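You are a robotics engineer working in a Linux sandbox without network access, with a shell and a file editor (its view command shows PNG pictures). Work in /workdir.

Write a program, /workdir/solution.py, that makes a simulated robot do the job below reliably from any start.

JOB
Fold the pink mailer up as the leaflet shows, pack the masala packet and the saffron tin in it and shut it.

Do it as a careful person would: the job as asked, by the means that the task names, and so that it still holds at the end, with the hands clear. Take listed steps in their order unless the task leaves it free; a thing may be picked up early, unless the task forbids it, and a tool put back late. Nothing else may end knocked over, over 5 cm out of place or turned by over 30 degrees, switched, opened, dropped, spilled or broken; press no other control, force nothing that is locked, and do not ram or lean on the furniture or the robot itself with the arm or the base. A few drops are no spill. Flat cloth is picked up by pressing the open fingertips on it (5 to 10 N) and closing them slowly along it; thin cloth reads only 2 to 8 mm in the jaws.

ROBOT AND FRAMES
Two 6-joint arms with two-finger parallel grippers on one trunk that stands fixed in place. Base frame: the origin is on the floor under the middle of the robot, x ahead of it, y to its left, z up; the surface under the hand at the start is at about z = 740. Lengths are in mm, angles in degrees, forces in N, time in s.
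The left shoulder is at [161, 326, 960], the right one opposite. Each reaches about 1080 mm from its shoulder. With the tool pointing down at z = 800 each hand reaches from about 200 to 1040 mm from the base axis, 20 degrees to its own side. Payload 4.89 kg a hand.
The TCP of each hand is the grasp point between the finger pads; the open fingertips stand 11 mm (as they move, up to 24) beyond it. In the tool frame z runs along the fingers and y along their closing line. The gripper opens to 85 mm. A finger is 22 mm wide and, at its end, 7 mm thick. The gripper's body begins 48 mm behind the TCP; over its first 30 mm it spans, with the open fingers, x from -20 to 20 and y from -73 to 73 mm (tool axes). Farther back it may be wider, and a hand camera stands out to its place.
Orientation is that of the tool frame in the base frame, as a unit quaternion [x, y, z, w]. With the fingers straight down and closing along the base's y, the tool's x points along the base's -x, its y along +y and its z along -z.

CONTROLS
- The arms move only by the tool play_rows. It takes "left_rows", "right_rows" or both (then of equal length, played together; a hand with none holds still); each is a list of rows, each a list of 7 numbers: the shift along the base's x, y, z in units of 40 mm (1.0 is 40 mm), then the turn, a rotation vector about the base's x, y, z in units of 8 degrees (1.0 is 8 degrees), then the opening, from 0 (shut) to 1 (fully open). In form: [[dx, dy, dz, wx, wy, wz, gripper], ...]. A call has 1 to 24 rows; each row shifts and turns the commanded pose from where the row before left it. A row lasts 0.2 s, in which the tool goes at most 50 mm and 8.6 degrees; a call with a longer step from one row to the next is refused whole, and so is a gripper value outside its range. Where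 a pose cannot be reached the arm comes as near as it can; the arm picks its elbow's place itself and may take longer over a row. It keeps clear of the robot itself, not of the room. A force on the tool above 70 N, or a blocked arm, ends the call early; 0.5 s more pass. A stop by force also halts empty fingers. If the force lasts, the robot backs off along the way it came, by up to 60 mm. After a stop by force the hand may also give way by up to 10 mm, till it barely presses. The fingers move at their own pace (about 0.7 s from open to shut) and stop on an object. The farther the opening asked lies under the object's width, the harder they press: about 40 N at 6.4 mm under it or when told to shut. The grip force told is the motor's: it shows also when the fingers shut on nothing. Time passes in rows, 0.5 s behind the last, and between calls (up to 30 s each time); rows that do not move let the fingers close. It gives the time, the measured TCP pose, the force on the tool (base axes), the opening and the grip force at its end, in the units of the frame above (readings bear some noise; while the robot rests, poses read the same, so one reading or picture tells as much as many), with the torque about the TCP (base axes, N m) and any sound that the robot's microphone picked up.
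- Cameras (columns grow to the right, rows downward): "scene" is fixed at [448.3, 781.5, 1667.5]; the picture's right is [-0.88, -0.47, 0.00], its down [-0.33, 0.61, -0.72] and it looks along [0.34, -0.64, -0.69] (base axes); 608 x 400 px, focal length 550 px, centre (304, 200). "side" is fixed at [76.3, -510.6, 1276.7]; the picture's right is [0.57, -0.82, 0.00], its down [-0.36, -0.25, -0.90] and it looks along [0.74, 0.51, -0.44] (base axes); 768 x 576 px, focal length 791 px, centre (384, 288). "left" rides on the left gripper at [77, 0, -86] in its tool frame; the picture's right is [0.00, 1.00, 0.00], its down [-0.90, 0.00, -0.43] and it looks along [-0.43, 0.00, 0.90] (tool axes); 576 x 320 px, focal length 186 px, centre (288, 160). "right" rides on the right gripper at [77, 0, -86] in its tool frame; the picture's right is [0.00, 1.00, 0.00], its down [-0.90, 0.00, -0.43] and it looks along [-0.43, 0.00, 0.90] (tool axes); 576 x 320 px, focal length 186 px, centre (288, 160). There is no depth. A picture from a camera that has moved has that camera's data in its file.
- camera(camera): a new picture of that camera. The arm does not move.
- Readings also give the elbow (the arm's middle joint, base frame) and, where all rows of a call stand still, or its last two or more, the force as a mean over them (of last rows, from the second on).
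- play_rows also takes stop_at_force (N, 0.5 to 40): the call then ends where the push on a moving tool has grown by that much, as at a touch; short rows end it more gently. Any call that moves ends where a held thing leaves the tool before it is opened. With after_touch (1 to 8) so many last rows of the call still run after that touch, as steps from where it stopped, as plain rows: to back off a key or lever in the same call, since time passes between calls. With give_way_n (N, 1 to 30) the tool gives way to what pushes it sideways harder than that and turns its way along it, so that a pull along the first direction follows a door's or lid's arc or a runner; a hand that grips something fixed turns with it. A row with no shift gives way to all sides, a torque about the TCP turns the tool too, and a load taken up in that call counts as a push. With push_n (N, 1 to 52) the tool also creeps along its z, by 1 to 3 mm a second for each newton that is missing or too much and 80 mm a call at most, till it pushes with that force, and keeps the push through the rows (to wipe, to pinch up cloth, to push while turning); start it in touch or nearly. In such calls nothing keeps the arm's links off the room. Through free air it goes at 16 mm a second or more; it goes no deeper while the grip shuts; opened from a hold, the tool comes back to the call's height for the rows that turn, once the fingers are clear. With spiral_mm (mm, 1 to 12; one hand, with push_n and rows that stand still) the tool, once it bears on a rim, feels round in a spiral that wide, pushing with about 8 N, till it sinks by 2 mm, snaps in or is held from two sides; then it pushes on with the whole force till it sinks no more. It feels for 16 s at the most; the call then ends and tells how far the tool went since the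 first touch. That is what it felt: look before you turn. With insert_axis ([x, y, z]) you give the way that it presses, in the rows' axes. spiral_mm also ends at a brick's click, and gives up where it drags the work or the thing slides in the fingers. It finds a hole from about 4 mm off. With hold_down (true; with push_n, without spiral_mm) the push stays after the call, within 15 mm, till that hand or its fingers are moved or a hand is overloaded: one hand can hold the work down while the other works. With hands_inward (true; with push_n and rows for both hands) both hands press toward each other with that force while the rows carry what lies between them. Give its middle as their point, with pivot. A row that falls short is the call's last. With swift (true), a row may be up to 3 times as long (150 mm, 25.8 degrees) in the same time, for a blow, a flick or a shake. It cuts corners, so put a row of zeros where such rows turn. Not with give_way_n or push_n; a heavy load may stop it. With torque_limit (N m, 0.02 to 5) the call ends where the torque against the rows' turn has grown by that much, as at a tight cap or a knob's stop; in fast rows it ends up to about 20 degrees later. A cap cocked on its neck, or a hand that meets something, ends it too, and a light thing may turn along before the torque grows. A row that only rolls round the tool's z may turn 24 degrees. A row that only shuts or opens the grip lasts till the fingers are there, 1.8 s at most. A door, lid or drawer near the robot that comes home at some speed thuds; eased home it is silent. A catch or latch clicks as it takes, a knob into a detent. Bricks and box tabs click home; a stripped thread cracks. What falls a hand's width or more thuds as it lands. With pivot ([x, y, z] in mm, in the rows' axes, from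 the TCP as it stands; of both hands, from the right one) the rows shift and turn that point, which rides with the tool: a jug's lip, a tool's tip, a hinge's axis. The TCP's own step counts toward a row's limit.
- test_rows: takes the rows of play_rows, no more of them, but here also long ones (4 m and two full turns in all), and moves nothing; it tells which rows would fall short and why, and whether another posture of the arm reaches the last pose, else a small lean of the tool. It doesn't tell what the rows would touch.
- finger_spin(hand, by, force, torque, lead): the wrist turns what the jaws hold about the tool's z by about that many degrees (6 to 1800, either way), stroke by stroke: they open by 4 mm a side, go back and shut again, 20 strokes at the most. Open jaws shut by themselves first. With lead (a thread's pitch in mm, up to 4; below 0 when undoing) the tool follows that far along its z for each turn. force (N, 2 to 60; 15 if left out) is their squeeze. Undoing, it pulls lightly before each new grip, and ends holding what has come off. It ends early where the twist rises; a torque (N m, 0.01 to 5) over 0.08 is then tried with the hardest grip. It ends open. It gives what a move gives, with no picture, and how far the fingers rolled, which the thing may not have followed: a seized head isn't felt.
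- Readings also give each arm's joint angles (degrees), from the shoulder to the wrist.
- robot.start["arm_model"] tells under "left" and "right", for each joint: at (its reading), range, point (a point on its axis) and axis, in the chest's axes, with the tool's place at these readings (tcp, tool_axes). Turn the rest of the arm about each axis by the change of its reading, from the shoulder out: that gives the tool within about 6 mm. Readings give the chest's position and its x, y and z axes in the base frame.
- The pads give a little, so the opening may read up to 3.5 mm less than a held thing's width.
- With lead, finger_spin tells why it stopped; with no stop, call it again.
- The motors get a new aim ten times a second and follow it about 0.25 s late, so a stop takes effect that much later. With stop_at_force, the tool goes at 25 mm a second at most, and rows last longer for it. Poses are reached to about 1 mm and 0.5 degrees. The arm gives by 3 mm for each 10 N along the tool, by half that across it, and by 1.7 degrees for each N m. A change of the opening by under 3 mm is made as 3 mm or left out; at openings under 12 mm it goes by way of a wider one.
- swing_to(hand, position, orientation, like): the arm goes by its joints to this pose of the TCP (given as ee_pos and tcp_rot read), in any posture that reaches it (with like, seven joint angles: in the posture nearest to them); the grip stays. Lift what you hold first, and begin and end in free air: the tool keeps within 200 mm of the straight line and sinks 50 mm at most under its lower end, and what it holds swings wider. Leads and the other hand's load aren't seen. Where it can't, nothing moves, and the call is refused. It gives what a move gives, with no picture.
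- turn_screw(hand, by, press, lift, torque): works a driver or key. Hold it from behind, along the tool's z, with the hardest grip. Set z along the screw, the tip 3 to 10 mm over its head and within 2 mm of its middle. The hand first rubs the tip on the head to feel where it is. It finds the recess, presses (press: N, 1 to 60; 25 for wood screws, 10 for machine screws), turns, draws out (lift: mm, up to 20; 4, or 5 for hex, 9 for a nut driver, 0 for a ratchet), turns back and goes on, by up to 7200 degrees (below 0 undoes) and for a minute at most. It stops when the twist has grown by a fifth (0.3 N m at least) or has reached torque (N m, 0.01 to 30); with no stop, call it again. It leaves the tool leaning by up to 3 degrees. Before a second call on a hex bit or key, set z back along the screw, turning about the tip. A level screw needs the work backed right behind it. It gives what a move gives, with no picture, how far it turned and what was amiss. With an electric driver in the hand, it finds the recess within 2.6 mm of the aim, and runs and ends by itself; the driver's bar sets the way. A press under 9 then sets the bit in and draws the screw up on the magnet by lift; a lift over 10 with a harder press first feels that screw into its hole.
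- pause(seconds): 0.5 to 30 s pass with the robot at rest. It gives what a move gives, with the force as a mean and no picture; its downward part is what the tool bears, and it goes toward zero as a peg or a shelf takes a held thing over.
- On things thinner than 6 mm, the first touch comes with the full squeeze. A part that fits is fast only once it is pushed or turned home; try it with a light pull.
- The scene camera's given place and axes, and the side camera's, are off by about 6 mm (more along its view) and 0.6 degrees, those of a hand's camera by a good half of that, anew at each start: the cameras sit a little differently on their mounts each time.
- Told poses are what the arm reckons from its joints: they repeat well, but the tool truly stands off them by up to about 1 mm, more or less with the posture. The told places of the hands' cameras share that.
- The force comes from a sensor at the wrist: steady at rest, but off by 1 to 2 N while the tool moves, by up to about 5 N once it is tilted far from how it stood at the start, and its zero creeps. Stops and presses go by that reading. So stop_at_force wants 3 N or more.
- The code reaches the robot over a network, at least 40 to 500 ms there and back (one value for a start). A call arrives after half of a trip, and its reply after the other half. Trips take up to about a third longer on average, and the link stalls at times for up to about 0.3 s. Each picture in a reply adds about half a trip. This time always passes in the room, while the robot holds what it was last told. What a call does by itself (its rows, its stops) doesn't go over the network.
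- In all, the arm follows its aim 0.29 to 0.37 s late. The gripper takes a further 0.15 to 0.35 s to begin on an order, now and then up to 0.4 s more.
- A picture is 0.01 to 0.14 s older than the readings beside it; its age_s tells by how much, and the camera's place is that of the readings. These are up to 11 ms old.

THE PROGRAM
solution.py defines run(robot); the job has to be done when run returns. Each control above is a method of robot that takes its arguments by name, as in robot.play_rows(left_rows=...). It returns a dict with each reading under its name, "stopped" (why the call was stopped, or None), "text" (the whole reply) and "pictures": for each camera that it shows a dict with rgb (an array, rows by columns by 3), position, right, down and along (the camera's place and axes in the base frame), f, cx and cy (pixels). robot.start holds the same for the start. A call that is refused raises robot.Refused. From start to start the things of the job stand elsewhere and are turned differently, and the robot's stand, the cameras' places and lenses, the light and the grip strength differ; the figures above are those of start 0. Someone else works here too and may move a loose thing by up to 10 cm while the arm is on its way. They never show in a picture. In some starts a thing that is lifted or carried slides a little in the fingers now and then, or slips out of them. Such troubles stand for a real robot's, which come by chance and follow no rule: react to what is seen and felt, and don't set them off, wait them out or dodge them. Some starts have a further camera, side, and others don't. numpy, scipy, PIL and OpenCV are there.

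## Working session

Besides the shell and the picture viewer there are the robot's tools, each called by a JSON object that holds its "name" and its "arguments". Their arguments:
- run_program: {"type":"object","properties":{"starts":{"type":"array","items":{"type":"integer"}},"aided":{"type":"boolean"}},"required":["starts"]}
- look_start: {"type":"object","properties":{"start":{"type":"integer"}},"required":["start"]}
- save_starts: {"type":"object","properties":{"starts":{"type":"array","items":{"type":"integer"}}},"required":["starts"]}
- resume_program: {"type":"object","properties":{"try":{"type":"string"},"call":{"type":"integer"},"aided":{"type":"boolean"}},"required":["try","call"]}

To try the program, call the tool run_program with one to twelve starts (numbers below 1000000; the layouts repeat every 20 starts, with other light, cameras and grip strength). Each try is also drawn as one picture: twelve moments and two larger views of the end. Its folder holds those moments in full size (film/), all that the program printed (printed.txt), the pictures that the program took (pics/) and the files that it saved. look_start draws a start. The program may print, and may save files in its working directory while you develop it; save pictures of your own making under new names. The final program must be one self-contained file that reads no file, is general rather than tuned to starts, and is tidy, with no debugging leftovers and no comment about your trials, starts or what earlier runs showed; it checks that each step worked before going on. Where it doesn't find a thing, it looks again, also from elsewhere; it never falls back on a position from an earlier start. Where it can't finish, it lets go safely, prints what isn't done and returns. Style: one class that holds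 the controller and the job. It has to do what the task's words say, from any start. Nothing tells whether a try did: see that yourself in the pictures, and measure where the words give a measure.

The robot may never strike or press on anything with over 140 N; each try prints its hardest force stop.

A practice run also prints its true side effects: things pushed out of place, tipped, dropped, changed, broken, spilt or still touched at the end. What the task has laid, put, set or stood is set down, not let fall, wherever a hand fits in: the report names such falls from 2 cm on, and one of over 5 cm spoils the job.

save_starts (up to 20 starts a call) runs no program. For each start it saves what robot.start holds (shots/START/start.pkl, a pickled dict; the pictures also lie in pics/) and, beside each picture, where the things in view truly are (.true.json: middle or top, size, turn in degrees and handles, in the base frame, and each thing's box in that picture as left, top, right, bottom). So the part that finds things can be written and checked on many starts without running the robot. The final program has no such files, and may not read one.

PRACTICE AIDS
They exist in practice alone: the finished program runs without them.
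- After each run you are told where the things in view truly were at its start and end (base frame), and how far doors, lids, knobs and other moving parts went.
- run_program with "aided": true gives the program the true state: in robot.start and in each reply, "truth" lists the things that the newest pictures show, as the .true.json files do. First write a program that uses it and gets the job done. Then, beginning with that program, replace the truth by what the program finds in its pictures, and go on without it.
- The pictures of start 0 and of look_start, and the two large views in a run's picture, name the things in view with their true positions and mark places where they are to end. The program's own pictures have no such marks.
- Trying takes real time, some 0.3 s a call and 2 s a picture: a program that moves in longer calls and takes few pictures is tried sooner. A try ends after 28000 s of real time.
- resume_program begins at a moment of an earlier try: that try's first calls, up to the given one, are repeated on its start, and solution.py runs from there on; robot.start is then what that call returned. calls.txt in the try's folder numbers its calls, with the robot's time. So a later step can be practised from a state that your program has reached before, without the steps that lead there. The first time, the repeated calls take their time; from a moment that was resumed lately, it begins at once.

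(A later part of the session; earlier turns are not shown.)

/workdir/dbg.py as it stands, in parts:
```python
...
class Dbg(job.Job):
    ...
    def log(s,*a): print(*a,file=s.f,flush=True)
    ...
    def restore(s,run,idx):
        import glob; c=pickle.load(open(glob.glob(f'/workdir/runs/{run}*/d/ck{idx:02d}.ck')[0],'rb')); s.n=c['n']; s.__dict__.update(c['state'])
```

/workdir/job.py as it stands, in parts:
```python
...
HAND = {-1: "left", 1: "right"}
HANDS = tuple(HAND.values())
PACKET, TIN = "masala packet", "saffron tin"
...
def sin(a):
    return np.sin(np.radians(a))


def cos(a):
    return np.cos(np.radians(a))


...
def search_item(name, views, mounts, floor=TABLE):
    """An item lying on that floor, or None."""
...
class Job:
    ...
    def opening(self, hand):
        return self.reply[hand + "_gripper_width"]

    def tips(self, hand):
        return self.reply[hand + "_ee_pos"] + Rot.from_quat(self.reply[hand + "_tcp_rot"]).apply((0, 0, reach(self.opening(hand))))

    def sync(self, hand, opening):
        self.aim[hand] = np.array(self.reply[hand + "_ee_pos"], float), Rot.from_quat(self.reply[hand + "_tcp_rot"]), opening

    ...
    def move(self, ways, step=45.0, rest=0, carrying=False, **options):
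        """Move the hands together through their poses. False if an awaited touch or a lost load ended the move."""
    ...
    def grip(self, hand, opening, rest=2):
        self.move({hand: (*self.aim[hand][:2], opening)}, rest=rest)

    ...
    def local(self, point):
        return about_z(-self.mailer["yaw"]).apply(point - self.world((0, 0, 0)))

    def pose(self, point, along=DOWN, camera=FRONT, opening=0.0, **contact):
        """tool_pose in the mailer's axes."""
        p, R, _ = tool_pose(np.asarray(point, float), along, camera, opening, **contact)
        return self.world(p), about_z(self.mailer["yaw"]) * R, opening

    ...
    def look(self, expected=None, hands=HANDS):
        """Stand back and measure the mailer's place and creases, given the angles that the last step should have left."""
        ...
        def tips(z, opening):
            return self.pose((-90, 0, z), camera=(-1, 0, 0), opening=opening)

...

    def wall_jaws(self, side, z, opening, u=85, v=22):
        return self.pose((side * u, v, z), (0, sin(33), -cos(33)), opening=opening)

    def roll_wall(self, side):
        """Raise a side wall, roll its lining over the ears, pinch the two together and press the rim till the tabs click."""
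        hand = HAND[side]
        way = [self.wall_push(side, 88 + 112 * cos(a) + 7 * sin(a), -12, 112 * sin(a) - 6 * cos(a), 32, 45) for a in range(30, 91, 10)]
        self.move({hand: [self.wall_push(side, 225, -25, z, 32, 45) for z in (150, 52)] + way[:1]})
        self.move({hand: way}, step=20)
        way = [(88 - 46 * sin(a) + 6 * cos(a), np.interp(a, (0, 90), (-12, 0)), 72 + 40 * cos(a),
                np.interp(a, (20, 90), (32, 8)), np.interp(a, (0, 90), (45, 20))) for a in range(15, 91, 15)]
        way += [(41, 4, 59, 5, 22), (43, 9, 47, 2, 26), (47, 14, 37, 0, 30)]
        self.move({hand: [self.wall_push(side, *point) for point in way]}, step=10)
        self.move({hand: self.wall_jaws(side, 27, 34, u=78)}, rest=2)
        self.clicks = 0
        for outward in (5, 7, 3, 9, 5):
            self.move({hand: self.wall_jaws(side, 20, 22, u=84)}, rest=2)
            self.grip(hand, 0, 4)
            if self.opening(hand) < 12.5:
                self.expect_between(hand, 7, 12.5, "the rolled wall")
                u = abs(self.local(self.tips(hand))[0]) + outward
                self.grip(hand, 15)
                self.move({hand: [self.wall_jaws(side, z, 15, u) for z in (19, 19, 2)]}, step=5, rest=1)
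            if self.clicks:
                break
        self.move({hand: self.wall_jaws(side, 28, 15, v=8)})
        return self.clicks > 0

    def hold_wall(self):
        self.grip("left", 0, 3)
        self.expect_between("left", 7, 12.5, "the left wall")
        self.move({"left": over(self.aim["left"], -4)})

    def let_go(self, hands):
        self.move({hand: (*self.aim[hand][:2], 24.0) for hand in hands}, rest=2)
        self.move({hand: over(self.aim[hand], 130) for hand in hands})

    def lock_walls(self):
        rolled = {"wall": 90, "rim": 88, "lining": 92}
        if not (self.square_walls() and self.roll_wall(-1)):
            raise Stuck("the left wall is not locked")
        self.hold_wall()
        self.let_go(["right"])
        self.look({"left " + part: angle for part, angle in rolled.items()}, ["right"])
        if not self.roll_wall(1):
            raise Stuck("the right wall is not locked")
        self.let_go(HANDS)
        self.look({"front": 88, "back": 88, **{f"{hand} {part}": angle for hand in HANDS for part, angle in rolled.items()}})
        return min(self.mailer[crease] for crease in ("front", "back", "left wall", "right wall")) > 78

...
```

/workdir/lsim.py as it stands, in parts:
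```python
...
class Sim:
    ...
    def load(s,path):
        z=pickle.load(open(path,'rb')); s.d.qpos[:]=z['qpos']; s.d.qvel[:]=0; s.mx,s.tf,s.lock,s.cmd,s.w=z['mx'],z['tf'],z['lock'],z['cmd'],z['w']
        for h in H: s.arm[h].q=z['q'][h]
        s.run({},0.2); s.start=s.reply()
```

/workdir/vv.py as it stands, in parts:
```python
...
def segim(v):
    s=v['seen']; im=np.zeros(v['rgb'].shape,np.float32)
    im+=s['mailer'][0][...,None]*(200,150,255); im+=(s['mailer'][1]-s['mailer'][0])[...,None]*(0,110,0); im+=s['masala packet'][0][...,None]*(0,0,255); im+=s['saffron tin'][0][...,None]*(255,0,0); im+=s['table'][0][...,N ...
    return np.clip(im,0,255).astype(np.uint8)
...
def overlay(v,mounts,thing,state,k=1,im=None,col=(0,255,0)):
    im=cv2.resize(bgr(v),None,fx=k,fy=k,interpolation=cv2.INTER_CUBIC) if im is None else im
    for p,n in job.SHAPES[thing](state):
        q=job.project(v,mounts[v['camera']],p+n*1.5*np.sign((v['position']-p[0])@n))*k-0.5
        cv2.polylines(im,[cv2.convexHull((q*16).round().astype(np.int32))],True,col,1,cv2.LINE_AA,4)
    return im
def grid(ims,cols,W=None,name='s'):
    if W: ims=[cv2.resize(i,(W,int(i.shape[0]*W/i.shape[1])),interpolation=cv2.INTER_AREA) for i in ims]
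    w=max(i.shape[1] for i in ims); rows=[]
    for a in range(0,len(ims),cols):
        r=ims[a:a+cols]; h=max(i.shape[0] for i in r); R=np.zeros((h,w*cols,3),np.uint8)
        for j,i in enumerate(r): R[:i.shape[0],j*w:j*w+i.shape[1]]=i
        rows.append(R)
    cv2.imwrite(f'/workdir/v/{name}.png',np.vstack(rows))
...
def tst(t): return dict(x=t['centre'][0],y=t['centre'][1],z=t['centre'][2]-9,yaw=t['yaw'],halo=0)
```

{"name": "resume_program", "arguments": {"try": "030_start25", "call": 175, "aided": true}}

```text
start 25: the program ran to its end; ended at 512 s after 130 calls; force stops 0; side effects: none; picture: runs/031_start25/film.png
truly, at the start (base frame, mm): pink mailer middle [806.0, 127.0, 741.0], turned 176.0 degrees; masala packet middle [646.0, 343.0, 749.0], turned 122.0 degrees; pink mailer inside top [806.0, 123.0, 743.0], turned 176.0 degrees; saffron tin middle [632.0, -144.0, 749.0], turned 7.0 degrees; pink mailer right front ear middle [704.0, 220.0, 741.0], turned to -0.0 degrees (shut 90.0, open 0.0); pink mailer right inner wall middle [614.0, 141.0, 741.0], turned to 0.0 degrees (shut 90.0, open 0.0); pink mailer right wall top middle [650.0, 139.0, 741.0], turned to 0.0 degrees (shut 90.0, open 0.0); pink mailer tuck flap middle [787.0, -125.0, 741.0], turned to -0.0 degrees (shut 90.0, open 0.0); pink mailer right lid wing middle [692.0, -37.0, 741.0], turned to 0.0 degrees (shut 90.0, open 0.0); pink mailer right outer wall middle [685.0, 136.0, 741.0], turned to -0.0 degrees (shut 90.0, open 0.0); pink mailer lid middle [793.0, -44.0, 741.0], turned to -0.0 degrees (shut 90.0, open 0.0); pink mailer right back ear middle [691.0, 50.0, 741.0], turned to 0.0 degrees (shut 90.0, open 0.0); pink mailer front wall middle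 [813.0, 213.0, 741.0], turned to 0.0 degrees (shut 90.0, open 0.0); pink mailer back wall middle [800.0, 40.0, 741.0], turned to -0.0 degrees (shut 90.0, open 0.0); pink mailer left lid wing middle [894.0, -52.0, 741.0], turned to 0.0 degrees (shut 90.0, open 0.0)
truly, at the end (base frame, mm): pink mailer right wall top middle [640.0, -86.0, 807.0], turned to 89.2 degrees (shut 90.0, open 0.0); pink mailer left wall top middle [640.0, 84.0, 807.0], turned to 77.7 degrees (shut 90.0, open 0.0); pink mailer right lid wing middle [641.0, -78.0, 780.0], turned to 89.1 degrees (shut 90.0, open 0.0); pink mailer right outer wall middle [640.0, -89.0, 774.0], turned to 89.6 degrees (shut 90.0, open 0.0); pink mailer left outer wall middle [640.0, 88.0, 774.0], turned to 89.7 degrees (shut 90.0, open 0.0); pink mailer right inner wall middle [640.0, -82.0, 775.0], turned to 90.2 degrees (shut 90.0, open 0.0); pink mailer left inner wall middle [640.0, 81.0, 776.0], turned to 101.6 degrees (shut 90.0, open 0.0); pink mailer front wall middle [585.0, -1.0, 774.0], turned to 89.3 degrees (shut 90.0, open 0.0); pink mailer lid middle [640.0, -1.0, 804.0], turned to 91.5 degrees (shut 90.0, open 0.0)
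truly, parts that move: pink mailer right front ear turns from 90 (shut) to 0 (open) degrees: -0 at the start, -0 to 159.3 on the way, 89.5 at the end; pink mailer right inner wall turns from 90 (shut) to 0 (open) degrees: 0 at the start, 0 to 109.1 on the way, 90.2 at the end; pink mailer right wall top turns from 90 (shut) to 0 (open) degrees: 0 at the start, -0.4 to 98.8 on the way, 89.2 at the end; pink mailer tuck flap turns from 90 (shut) to 0 (open) degrees: -0 at the start, -0.1 to 115.7 on the way, 88.1 at the end; pink mailer right lid wing turns from 90 (shut) to 0 (open) degrees: 0 at the start, -0.1 to 95.9 on the way, 89.1 at the end; pink mailer right outer wall turns from 90 (shut) to 0 (open) degrees: -0 at the start, -0.1 to 95.1 on the way, 89.6 at the end; pink mailer lid turns from 90 (shut) to 0 (open) degrees: -0 at the start, -4.8 to 91.5 on the way, 91.5 at the end; pink mailer right back ear turns from 90 (shut) to 0 (open) degrees: 0 at the start, -0.6 to 151.1 on the way, 89.5 at the end
The mailer is folded, packed and shut.
```

```bash
cd /workdir && cat > lg.py <<'E'
# compact log view: lg.py RUN_start [from-step] [to-step] [crease regex] [skip regex]
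import sys,re,glob
f=glob.glob(f'/workdir/runs/{sys.argv[1]}*/log.txt')[0]; a=int(sys.argv[2]); b=int(sys.argv[3]); keep=sys.argv[4] if len(sys.argv)>4 else '.'; skip=sys.argv[5] if len(sys.argv)>5 else 'XXX'
on=False
for l in open(f):
    l=l.rstrip()
    if l.startswith('=='): on=a<=int(l.split()[1])<=b
    if not on or l.startswith('  ') and re.search(skip,l.split()[2]): continue
    l=re.sub(r'; the commanded pose[^~]*',' ',l); l=re.sub(r' t=\d+','',l,count=1); l=l.replace('stopped in ','')
    print(' '.join(w for w in l.split() if not re.match(r'[A-Z][A-Za-z]+=',w) or re.match(keep,w))[:190])
E
python3 lg.py 031_start25 11 11 'FR|BA|.ri|.li'; python3 lg.py 031_start25 12 16 'LI|TU|.wi' 'look|withdraw'
```

```text
== 11 roll the side walls in call 175 real 0
176 square_walls L(-92,-0,153) F(-0,-0,0) w85.3 R(84,6,130) F(-3,-1,-1) w32.0 ~
177 square_walls L(-92,1,78) F(-0,-0,0) w85.3 R(84,6,106) F(-2,-0,-0) w32.0 ~ FR=58
178 square_walls L(-92,1,63) F(-0,0,9) w87.9 ~
179 square_walls L(-92,1,59) F(-0,-0,6) w70.7 ~
180 square_walls L(-92,1,52) F(-1,-1,8) w46.8 ~
181 square_walls L(-92,1,47) F(-1,-0,9) w23.7 ~
182 square_walls L(-92,2,49) F(-1,0,9) w36.4 ~
183 square_walls L(-92,1,49) F(-1,-0,7) w36.4 R(84,6,23) F(-2,-1,0) w32.0 ~ FR=82
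184 square_walls L(-92,1,49) F(-1,-0,7) w36.4 R(84,6,22) F(-2,-1,-1) w3.1 ~ FR=82
185 square_walls L(-92,1,156) F(-0,-0,-1) w33.5 ~ FR=82 BA=81
186 square_walls R(85,46,21) F(-2,-5,10) w2.9 ~ FR=82 BA=81
187 look L(-163,-79,212) F(-1,1,1) w0.0 R(84,46,21) F(-2,-4,9) w3.1 ~ FR=82 BA=81
#189 (1.0s) look1 in 70.2 y -1.7 yaw -89.3 err(-1.3,0.3,-0.3) FR=95/82 BA=80/81
190 roll_wall L(-215,-0,42) F(-4,1,3) w49.9 R(84,6,21) F(-2,-4,10) w3.1 ~ FR=82 BA=81
191 roll_wall L(-122,-0,103) F(-2,2,1) w49.9 R(84,6,21) F(-2,-3,10) w3.1 ~ FR=83 Lri=3 Lli=3
192 roll_wall L(-78,14,39) F(-0,-1,2) w50.4 R(84,6,21) F(-3,-2,9) w3.1 ~ FR=83 Lri=68 Lli=71
193 roll_wall L(-80,23,29) F(0,-0,2) w34.8 R(84,6,21) F(-3,-2,9) w3.1 ~ BA=81 Lri=67 Lli=90
194 roll_wall L(-86,22,22) F(1,0,2) w22.1 R(84,6,21) F(-3,-2,8) w3.1 ~ FR=83 BA=82 Lri=71 Lli=102
195 roll_wall L(-86,22,22) F(-3,-0,2) w9.1 R(84,6,21) F(-2,-2,9) w2.9 ~ FR=83 BA=82 Lri=69 Lli=111
196 roll_wall L(-86,23,22) F(0,1,2) w15.6 R(84,6,21) F(-2,-2,10) w2.9 ~ FR=83 BA=82 Lri=66 Lli=110
197 roll_wall L(-91,22,13) F(3,-2,22) w15.6 R(84,7,20) F(-3,-0,8) w3.1 ~ FR=83 BA=82 Lri=75 Lli=105
198 roll_wall L(-87,22,21) F(-1,0,1) w21.6 R(84,7,20) F(-3,-1,9) w3.1 ~ FR=83 BA=82 Lri=71 Lli=108
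199 roll_wall L(-87,23,21) F(-3,0,0) w9.6 R(84,7,20) F(-2,-1,8) w3.1 ~ FR=83 BA=82 Lri=71 Lli=109
200 roll_wall L(-86,23,21) F(0,0,0) w15.6 R(84,7,20) F(-2,-1,9) w3.1 ~ FR=83 BA=82 Lri=67 Lli=108
201 roll_wall L(-93,22,13) F(3,-3,20) w16.1 R(84,7,20) F(-4,0,8) w3.6 | heard: click, click ~ FR=84 BA=83 Lri=80 Lli=100
202 roll_wall L(-88,8,30) F(-1,0,1) w15.1 R(84,6,20) F(-3,-1,6) w3.6 ~ FR=84 Lri=79 Lli=100
203 hold_wall L(-88,9,30) F(-3,1,1) w9.6 R(84,6,19) F(-2,-1,6) w3.1 ~ FR=85 Lri=79 Lli=101
204 hold_wall L(-88,9,28) F(-4,0,6) w9.6 R(84,6,19) F(-3,-1,6) w3.1 ~ FR=85 Lri=79 Lli=101
205 let_go L(-87,9,28) F(-2,2,5) w9.6 R(84,6,19) F(-2,0,-0) w23.9 ~ FR=87 Lri=79 Lli=101
206 let_go L(-87,9,28) F(-3,1,8) w9.6 R(84,6,147) F(-3,-0,0) w23.9 ~ FR=87 BA=86 Lri=79 Lli=101
207 look L(-87,9,28) F(-2,1,6) w9.6 R(156,-124,210) F(-3,-0,0) w0.0 ~ FR=87 BA=86 Lri=79 Lli=101
#209 (0.6s) look2 in 69.9 y -0.0 yaw -89.0 err(-0.6,-0.0,-0.0) FR=91/87 BA=85/86 Lri=89/79 Lli=92/101
210 roll_wall L(-85,10,28) F(-2,1,8) w9.6 R(214,-3,41) F(0,-2,3) w49.7 ~ FR=87 BA=86 Lri=79 Lli=101
211 roll_wall L(-85,10,28) F(-1,0,5) w9.6 R(120,-3,101) F(-4,-1,1) w49.7 ~ FR=87 Lri=79 Lli=101 Rri=3 Rli=3
212 roll_wall L(-85,10,28) F(-1,3,5) w9.6 R(76,12,37) F(-3,-1,2) w49.9 ~ BA=87 Lri=79 Lli=101 Rri=99 Rli=38
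213 roll_wall L(-85,10,28) F(-1,2,6) w9.6 R(78,20,27) F(-4,-2,1) w34.3 ~ BA=87 Lri=79 Lli=101 Rri=98 Rli=56
214 roll_wall L(-83,10,28) F(3,1,6) w9.6 R(80,20,25) F(-12,-2,10) w24.4 ~ BA=87 Lri=79 Lli=101 Rri=98 Rli=64
215 roll_wall L(-83,10,28) F(3,2,5) w9.6 R(80,20,25) F(-11,-2,9) w23.7 ~ BA=87 Lri=79 Lli=101 Rri=93 Rli=70
216 roll_wall L(-84,10,28) F(0,2,6) w9.6 R(80,21,25) F(-4,-1,-0) w22.9 ~ BA=87 Lri=79 Lli=101 Rri=89 Rli=76
217 roll_wall L(-85,10,28) F(-1,1,6) w9.6 R(81,21,26) F(1,-1,2) w19.2 ~ BA=87 Lri=79 Lli=101 Rri=81 Rli=87
218 roll_wall L(-85,10,28) F(-1,1,5) w9.6 R(80,20,25) F(-3,-1,1) w22.4 ~ BA=87 Lri=79 Lli=101 Rri=84 Rli=81
219 roll_wall L(-87,10,28) F(-6,1,7) w9.6 R(84,21,26) F(4,-1,3) w9.6 ~ Lri=79 Lli=101 Rri=71 Rli=109
220 roll_wall L(-86,10,28) F(-4,1,5) w9.6 R(81,20,25) F(-0,-2,0) w16.1 ~ BA=87 Lri=79 Lli=101 Rri=79 Rli=100
221 roll_wall L(-86,10,28) F(-2,2,4) w9.6 R(86,20,12) F(-3,-4,22) w15.1 | heard: click, click ~ BA=89 Lri=79 Lli=101 Rri=90 Rli=90
222 roll_wall L(-85,10,28) F(-1,1,5) w9.6 R(85,7,27) F(-2,-0,0) w15.6 ~ Lri=79 Lli=101 Rri=89 Rli=90
223 let_go L(-85,9,28) F(-1,0,1) w24.4 R(85,7,28) F(-3,-1,0) w24.4 ~ Lri=78 Lli=101 Rri=89 Rli=90
224 let_go L(-85,10,156) F(-0,0,1) w24.4 R(85,7,158) F(-2,-1,-0) w24.4 ~ Lri=78 Lli=101 Rri=89 Rli=90
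225 look L(-164,-116,212) F(-1,1,1) w0.0 R(158,-124,210) F(-3,-1,1) w0.0 ~ FR=89 Lri=78 Lli=101 Rri=89 Rli=90
#228 (1.3s) look3 in 69.3 y -0.5 yaw -89.4 err(-0.2,0.5,-0.4) FR=88/89 BA=88 Lri=89/78 Lli=92/101 Rri=88/89 Rli=92/90
== 12 pack the tin call 228 real 80
229 bring R(324,17,136) F(-2,-0,-1) w80.3 ~
230 pick R(324,17,60) F(-1,-0,-1) w80.3 ~
#231 pick4 saf true[325.8 21.5 9. ] 6 tilt 0 err(-2.4,1.8,-0.0)
232 pick R(324,18,28) F(-1,-1,-0) w80.3 ~
233 pick R(325,18,6) F(-2,0,0) w80.3 ~
234 pick R(324,20,3) F(-1,-2,9) w49.9 ~
235 bring R(15,21,91) F(-1,-1,-1) w49.9 ~
#236 bring5 saf true[14.8 23. 98. ] -3 tilt 0 err(88.8,1.0,-0.0)
237 set_down R(15,21,24) F(-1,0,-0) w49.9 ~
238 set_down R(15,21,6) F(-2,0,-0) w49.9 STOP row 5 (right hand): the force on the tool changed by as much as was asked ~
239 set_down R(15,21,8) F(-2,0,-1) w57.7 ~
240 set_down R(15,21,38) F(-1,-0,-1) w57.7 ~
241 peek R(-0,10,145) F(-2,-0,-1) w60.8 ~
#242 peek6 saf true[14.8 22. 12. ] -3 tilt 0 err(0.7,1.6,0.0)
243 pack_tin R(-31,25,100) F(-1,-1,-0) w0.0 ~
244 pack_tin R(2,25,110) F(-1,-0,-1) w0.0 ~
245 peek R(-0,10,145) F(-1,1,-1) w60.3 ~
#246 peek7 saf true[42.8 22.7 12. ] -4 tilt 0 err(-0.9,2.0,0.0)
#250 (0.9s) look8 in 69.2 y -0.6 yaw -89.3 err(-0.3,0.4,-0.3)
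== 13 pack the packet call 250 real 102
251 bring L(-383,28,136) F(-1,0,0) w80.1 ~
252 pick L(-383,27,61) F(-1,1,1) w80.1 ~
#253 pick9 mas true[-382.3 27.6 9. ] -31 tilt 0 err(0.9,0.2,0.3)
254 pick L(-382,29,28) F(-0,0,0) w80.1 ~
255 pick L(-382,28,6) F(-1,1,1) w80.1 ~
256 pick L(-381,30,2) F(-0,-4,11) w49.9 ~
257 bring L(-18,3,93) F(-1,-0,-0) w49.9 ~
#258 bring10 mas true[-17.6 0.5 100. ] 0 tilt 3 err(55.8,5.4,88.1)
#258 bring10 saf true[42.6 22.8 12. ] -4 tilt 0 err(1.1,-4.6,0.0)
259 set_down L(-18,3,25) F(-0,0,-0) w49.9 ~
260 set_down L(-18,3,7) F(-1,-0,1) w49.9 ~
261 set_down L(-18,3,7) F(-0,0,1) w57.2 ~
262 set_down L(-18,3,37) F(-0,0,0) w57.2 ~
263 peek L(-0,11,145) F(-1,0,0) w60.1 ~
#264 peek11 mas true[-17.6 0.5 12. ] -1 tilt 0 err(3.7,0.3,0.6)
#264 peek11 saf true[43.6 22.8 12. ] -4 tilt 0 err(1.6,1.0,0.0)
#268 (0.8s) look12 in 69.1 y -0.5 yaw -89.4 err(-0.4,0.5,-0.4)
== 14 fold the tuck call 268 real 119
269 crease_tuck L(-151,58,195) F(-1,2,1) w40.0 R(7,89,267) F(-1,-0,-1) w0.0 ~
270 crease_tuck L(-62,58,133) F(-1,2,1) w40.0 R(7,89,207) F(-1,0,0) w0.0 ~
271 crease_tuck L(-61,57,132) F(-0,2,1) w2.9 ~
272 crease_tuck R(-7,9,156) F(-1,0,4) w0.0 ~ TU=116
273 crease_tuck R(7,88,247) F(-1,0,-1) w0.0 ~ TU=58
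274 crease_tuck L(-62,57,133) F(-1,2,1) w35.9 ~ TU=58
275 crease_tuck L(-152,59,196) F(-0,2,0) w35.9 ~ TU=58
#279 (1.3s) look13 in 69.7 y -0.3 yaw -89.9 err(-0.8,0.7,0.1) TU=57/58
== 15 tuck the lid in call 279 real 135
280 fold_wings L(-103,58,122) F(-0,2,1) w40.0 R(104,58,122) F(-2,0,0) w40.0 ~ TU=58
281 fold_wings L(-103,58,121) F(-0,2,1) w2.9 R(103,58,122) F(-2,-0,1) w2.9 ~ TU=58
282 fold_wings L(-75,14,111) F(-1,1,1) w3.1 R(75,15,112) F(-5,-2,2) w3.1 ~ LI=17 TU=58 Lwi=96 Rwi=96
283 fold_wings L(-77,3,98) F(-0,1,2) w3.1 R(76,3,98) F(-6,-1,1) w3.1 ~ LI=32 TU=58 Lwi=91 Rwi=92
284 leave_wing R(76,2,98) F(-5,-1,0) w34.1 ~ LI=32 TU=58 Lwi=91 Rwi=87
285 leave_wing R(75,-71,127) F(-5,-2,-0) w34.1 ~ LI=32 TU=58 Lwi=91 Rwi=87
286 tuck_in R(16,-19,147) F(1,-0,-1) w55.9 ~ LI=32 TU=58 Lwi=91 Rwi=87
287 leave_wing L(-77,2,99) F(-2,0,1) w34.1 ~ LI=32 TU=59 Lwi=87 Rwi=87
288 leave_wing L(-75,-71,126) F(-2,0,1) w34.1 ~ LI=31 TU=59 Lwi=87 Rwi=87
289 tuck_in L(-120,-4,96) F(-0,1,1) w0.0 ~ LI=31 TU=60 Lwi=87 Rwi=86
290 tuck_in L(-94,-4,78) F(-0,1,0) w0.0 ~ LI=31 TU=60 Lwi=87 Rwi=86
291 tuck_in L(-94,-4,65) F(-2,-3,15) w0.0 ~ LI=31 TU=60 Lwi=87 Rwi=86
292 tuck_in L(-94,-3,65) F(-2,-1,15) w0.0 R(15,-21,82) F(-2,2,4) w55.9 ~ LI=71 TU=103 Lwi=89 Rwi=89
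293 tuck_in L(-94,-3,65) F(-2,-1,15) w0.0 R(16,-22,180) F(-1,0,-1) w55.1 ~ LI=71 TU=103 Lwi=89 Rwi=89
294 tuck_in L(-94,-4,158) F(-0,1,0) w0.0 ~ LI=71 TU=103 Lwi=89 Rwi=89
#298 (1.1s) look14 in 70.6 y -0.1 yaw -90.0 err(-0.9,0.9,-0.0) LI=70/71 TU=109/103 Lwi=89/89 Rwi=89/89
== 16 press the lid shut call 298 real 174
299 press_lid R(-0,-29,115) F(-1,0,-1) w0.0 ~ LI=71 TU=103 Lwi=89 Rwi=89
300 press_lid R(-0,-30,65) F(0,-2,10) w0.0 ~ LI=92 TU=88 Lwi=89 Rwi=89
301 press_lid R(-0,-29,160) F(-1,-0,-0) w0.0 ~ LI=92 TU=88 Lwi=89 Rwi=89
#305 (1.1s) look15 in 70.5 y -0.2 yaw -90.0 err(-1.0,0.8,-0.0) LI=91 TU=90 Lwi=89/89 Rwi=89/89
```

View /workdir/runs/031_start25/film.png

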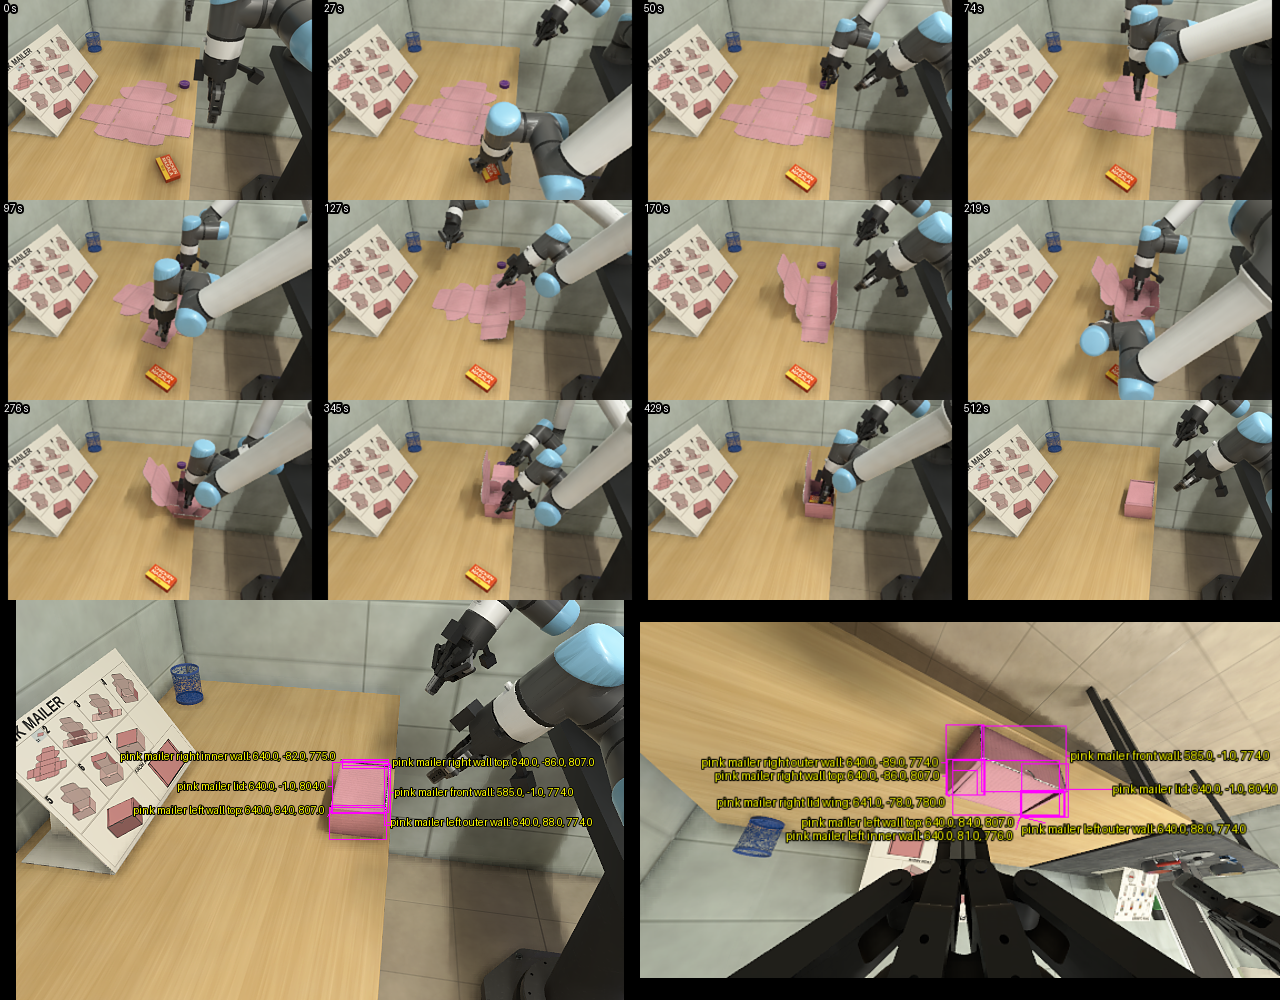

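```bash
cd /workdir && sed -n '205,212p' runs/031_start25/calls.txt | cut -c1-120; python3 - <<'E'
s=open('job.py').read()
s=s.replace('''    def wall_jaws(self, side, z, opening, u=85, v=22):
        return self.pose((side * u, v, z), (0, sin(33), -cos(33)), opening=opening)
''','''    def wall_jaws(self, side, z, opening, u=85.0, v=22.0, lean=0.0):
        """Jaws astride a side wall, the hand leaning over the box by this angle."""
        return self.pose((side * u, v, z), (side * sin(lean), cos(lean) * sin(33), -cos(lean) * cos(33)), (0, -cos(33), -sin(33)), opening)
''')
a=s.index("        self.move({hand: self.wall_jaws(side, 27, 34, u=78)}, rest=2)"); b=s.index("    def hold_wall")
s=s[:a]+'''        self.move({hand: self.wall_jaws(side, 25, 46, u=73, lean=8)}, step=10, rest=1)
        self.clicks = 0
        for outward in (5, 7, 3, 9, 5):
            if self.squeeze_wall(side):
                self.seat_wall(side, outward)
            if self.clicks:
                break
        return self.clicks > 0

    def squeeze_wall(self, side):
        """Pinch the lining to the wall. The hand rights itself as it shuts, which lifts the tabs over the base."""
        hand = HAND[side]
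        self.grip(hand, max(20.0, self.opening(hand) + 3))
        self.move({hand: self.wall_jaws(side, 23, self.aim[hand][2], u=85, lean=8)})
        self.grip(hand, 16, 3)
        self.move({hand: [self.wall_jaws(side, 23, 13, lean=lean) for lean in (6, 4, 2, 0)]}, rest=1)
        self.grip(hand, 0, 3)
        return 7 < self.opening(hand) < 12.5

    def seat_wall(self, side, outward):
        """From a pinch: the inner finger keeps the lining upright, while the palm presses the rim down."""
        hand = HAND[side]
        u = abs(self.local(self.tips(hand))[0])
        self.grip(hand, 15)
        self.move({hand: [self.wall_jaws(side, z, 15, u + outward) for z in (19, 19, 0, 0)] + [self.wall_jaws(side, 23, 15, u)]}, step=5)

'''+s[b:]
s=s.replace('''    def hold_wall(self):
        self.grip("left", 0, 3)
''','''    def hold_wall(self):
        self.move({"left": self.wall_jaws(-1, 28, 15, v=8)})
        self.grip("left", 0, 3)
''')
s=s.replace('''        self.let_go(HANDS)
        self.look({"front": 88''','''        self.seat_wall(-1, 3)
        self.let_go(HANDS)
        self.look({"front": 88''')
open('job.py','w').write(s)
E
cp solution.py sol_resume.py
cat > solution.py <<'E'
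import sys; sys.path.insert(0,'/workdir')
from dbg import *
def run(robot):
    d=Dbg(robot); d.restore('031_start25',11); d.mailer=pickle.load(open('/workdir/runs/031_start25/d/02_look.pkl','rb'))['mailer']; d.n=209
    d.sync('left',0.); d.sync('right',0.); d.log('== 11')
    d.log(d.roll_wall(1)); d.seat_wall(-1,3); d.let_go(HANDS)
E
```

```text
205 338.1 s play_rows
206 339.5 s play_rows
207 341.5 s play_rows
208 341.6 s camera
209 341.7 s camera
210 344.7 s play_rows
211 346.9 s play_rows
212 350.9 s play_rows
```

{"name": "resume_program", "arguments": {"try": "031_start25", "call": 209, "aided": true}}

```text
start 25: the program ran to its end; ended at 377 s after 17 calls; force stops 0; side effects: none; picture: runs/032_start25/film.png
truly, at the start (base frame, mm): pink mailer middle [806.0, 127.0, 741.0], turned 176.0 degrees; masala packet middle [646.0, 343.0, 749.0], turned 122.0 degrees; pink mailer inside top [806.0, 123.0, 743.0], turned 176.0 degrees; saffron tin middle [632.0, -144.0, 749.0], turned 7.0 degrees; pink mailer right front ear middle [704.0, 220.0, 741.0], turned to -0.0 degrees (shut 90.0, open 0.0); pink mailer right inner wall middle [614.0, 141.0, 741.0], turned to 0.0 degrees (shut 90.0, open 0.0); pink mailer right wall top middle [650.0, 139.0, 741.0], turned to 0.0 degrees (shut 90.0, open 0.0); pink mailer tuck flap middle [787.0, -125.0, 741.0], turned to -0.0 degrees (shut 90.0, open 0.0); pink mailer right lid wing middle [692.0, -37.0, 741.0], turned to 0.0 degrees (shut 90.0, open 0.0); pink mailer right outer wall middle [685.0, 136.0, 741.0], turned to -0.0 degrees (shut 90.0, open 0.0); pink mailer lid middle [793.0, -44.0, 741.0], turned to -0.0 degrees (shut 90.0, open 0.0); pink mailer right back ear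 middle [691.0, 50.0, 741.0], turned to 0.0 degrees (shut 90.0, open 0.0); pink mailer front wall middle [813.0, 213.0, 741.0], turned to 0.0 degrees (shut 90.0, open 0.0); pink mailer back wall middle [800.0, 40.0, 741.0], turned to -0.0 degrees (shut 90.0, open 0.0); pink mailer left lid wing middle [894.0, -52.0, 741.0], turned to 0.0 degrees (shut 90.0, open 0.0)
truly, at the end (base frame, mm): pink mailer middle [640.0, 0.0, 741.0], turned -89.0 degrees; masala packet middle [661.0, 382.0, 749.0], turned 150.0 degrees; pink mailer inside top [644.0, 0.0, 743.0], turned -89.0 degrees; saffron tin middle [663.0, -326.0, 749.0], turned 7.0 degrees; pink mailer right lid wing middle [698.0, -100.0, 859.0], turned to 0.1 degrees (shut 90.0, open 0.0); pink mailer left lid wing middle [695.0, 102.0, 859.0], turned to -0.9 degrees (shut 90.0, open 0.0); pink mailer tuck flap middle [698.0, 1.0, 940.0], turned to 1.1 degrees (shut 90.0, open 0.0); pink mailer right wall top middle [641.0, -85.0, 806.0], turned to 91.7 degrees (shut 90.0, open 0.0); pink mailer left wall top middle [638.0, 85.0, 807.0], turned to 88.1 degrees (shut 90.0, open 0.0); pink mailer lid middle [696.0, 1.0, 859.0], turned to -0.9 degrees (shut 90.0, open 0.0); pink mailer left inner wall middle [638.0, 81.0, 775.0], turned to 91.3 degrees (shut 90.0, open 0.0); pink mailer right inner wall middle [641.0, -81.0, 774.0], turned to 87.7 degrees (shut 90.0, open 0.0); pink mailer right outer wall middle [641.0, -89.0, 774.0], turned to 89.6 degrees (shut 90.0, open 0.0); pink mailer left outer wall middle [638.0, 89.0, 774.0], turned to 89.6 degrees (shut 90.0, open 0.0); pink mailer right back ear middle [672.0, -85.0, 773.0], turned to 89.5 degrees (shut 90.0, open 0.0); pink mailer left back ear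 middle [669.0, 86.0, 773.0], turned to 89.5 degrees (shut 90.0, open 0.0)
truly, parts that move: pink mailer right front ear turns from 90 (shut) to 0 (open) degrees: -0 at the start, -0 to 91.4 on the way, 89.5 at the end; pink mailer right inner wall turns from 90 (shut) to 0 (open) degrees: 0 at the start, 0 to 109.6 on the way, 87.7 at the end; pink mailer right wall top turns from 90 (shut) to 0 (open) degrees: 0 at the start, 0 to 99.1 on the way, 91.7 at the end; pink mailer tuck flap turns from 90 (shut) to 0 (open) degrees: -0 at the start, -0 to 1.2 on the way, 1.1 at the end; pink mailer right lid wing turns from 90 (shut) to 0 (open) degrees: 0 at the start, 0 to 0.1 on the way, 0.1 at the end; pink mailer right outer wall turns from 90 (shut) to 0 (open) degrees: -0 at the start, -0 to 90.4 on the way, 89.6 at the end; pink mailer lid turns from 90 (shut) to 0 (open) degrees: -0 at the start, -4.8 to -0 on the way, -0.9 at the end; pink mailer right back ear turns from 90 (shut) to 0 (open) degrees: 0 at the start, 0 to 91.3 on the way, 89.5 at the end
```

```bash
cd /workdir && python3 lg.py 032_start25 11 11 'FR|BA|.ri|.li'
```

```text
== 11
210 roll_wall L(-85,10,28) F(-3,1,4) w9.6 R(214,-1,40) F(1,-2,4) w49.7 ~ FR=87 BA=86 Lri=79 Lli=101
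211 roll_wall L(-85,10,28) F(-2,2,6) w9.6 R(120,-1,101) F(-3,-1,0) w49.7 ~ FR=87 Lri=79 Lli=101 Rri=3 Rli=3
212 roll_wall L(-85,10,28) F(-1,1,5) w9.6 R(76,14,37) F(-4,-2,1) w50.4 ~ BA=87 Lri=79 Lli=101 Rri=99 Rli=39
213 roll_wall R(74,22,26) F(0,-2,2) w47.6 STOP row 3 (right hand): the held thing left the tool ~ BA=87 Lri=79 Lli=101 Rri=99 Rli=49
214 roll_wall L(-86,11,28) F(-5,1,1) w9.6 R(74,22,26) F(3,-2,2) w48.1 ~ BA=87 Lri=79 Lli=101 Rri=99 Rli=49
215 squeeze_wall R(73,21,26) F(1,-2,2) w52.5 ~ FR=87 BA=87 Lri=79 Lli=101 Rri=99 Rli=46
216 squeeze_wall R(84,22,22) F(-4,-1,-1) w51.2 ~ BA=87 Lri=79 Lli=101 Rri=99 Rli=56
217 squeeze_wall L(-86,11,28) F(-5,2,1) w9.6 R(86,24,22) F(2,-2,6) w17.9 ~ BA=87 Lri=79 Lli=101 Rri=69 Rli=110
218 squeeze_wall R(84,22,22) F(-3,-0,-0) w15.1 STOP row 5 (right hand): the held thing left the tool ~ BA=87 Lri=79 Lli=101 Rri=78 Rli=101
219 squeeze_wall L(-84,11,28) F(-1,1,0) w9.6 R(85,22,23) F(-3,-1,-1) w13.3 ~ BA=87 Lri=79 Lli=101 Rri=79 Rli=100
220 squeeze_wall R(85,22,23) F(-1,-1,-1) w9.6 ~ Lri=79 Lli=101 Rri=80 Rli=100
221 seat_wall R(85,22,23) F(-3,-1,-1) w15.6 ~ Lri=79 Lli=101 Rri=80 Rli=99
222 seat_wall R(86,22,23) F(-2,-0,-0) w15.6 | heard: click, click ~ Lri=79 Lli=101 Rri=92 Rli=88
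True
223 seat_wall L(-85,10,28) F(-1,0,1) w15.6 ~ Lri=78 Lli=101 Rri=92 Rli=88
224 seat_wall L(-85,22,23) F(-1,1,0) w15.6 ~ Lri=88 Lli=91 Rri=92 Rli=88
225 let_go L(-85,22,23) F(-1,0,0) w24.4 R(86,22,23) F(-2,-0,-0) w24.4 ~ Lri=88 Lli=91 Rri=92 Rli=88
226 let_go L(-85,22,153) F(-1,0,0) w24.4 R(86,21,153) F(-3,-1,0) w24.4 ~ Lri=88 Lli=91 Rri=92 Rli=88
```

```bash
cd /workdir && cp sol_resume.py solution.py && cat > t5.py <<'E'
from vv import *
ims=[]
for run,n,name in (('031_start25',5,TIN),('031_start25',10,PACKET),('030_start22',20,TIN),('030_start22',25,PACKET)):
    d=load(run,n); v=d['views'][0]; t=d['th'][name]; st=tst(t)
    e=search_item(name,[v],d['mounts'],st['z'])
    print(name,t['centre'],t['yaw'],t['tilt'],e and {k:round(float(x),1) for k,x in e.items()})
    im=overlay(v,d['mounts'],name,st); im=overlay(v,d['mounts'],'mailer',d['mailer'],im=im,col=(255,255,0)); ims+=[im,segim(v)]
grid(ims,2)
E
python3 t5.py
```

```text
saffron tin [661.0, -15.0, 838.0] -2.0 0 {'x': 655.3, 'y': -13.4, 'z': 829.0, 'yaw': -1.0, 'halo': -1.9}
masala packet [638.0, 17.0, 840.0] -179.0 3 {'x': 637.4, 'y': 16.9, 'z': 831.0, 'yaw': 180.0, 'halo': -0.6}
saffron tin [664.0, -14.0, 838.0] -131.0 0 {'x': 658.5, 'y': -15.2, 'z': 829.0, 'yaw': 0.7, 'halo': -3.0}
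masala packet [645.0, 17.0, 840.0] -180.0 3 {'x': 641.8, 'y': 17.2, 'z': 831.0, 'yaw': 180.8, 'halo': -0.8}
```

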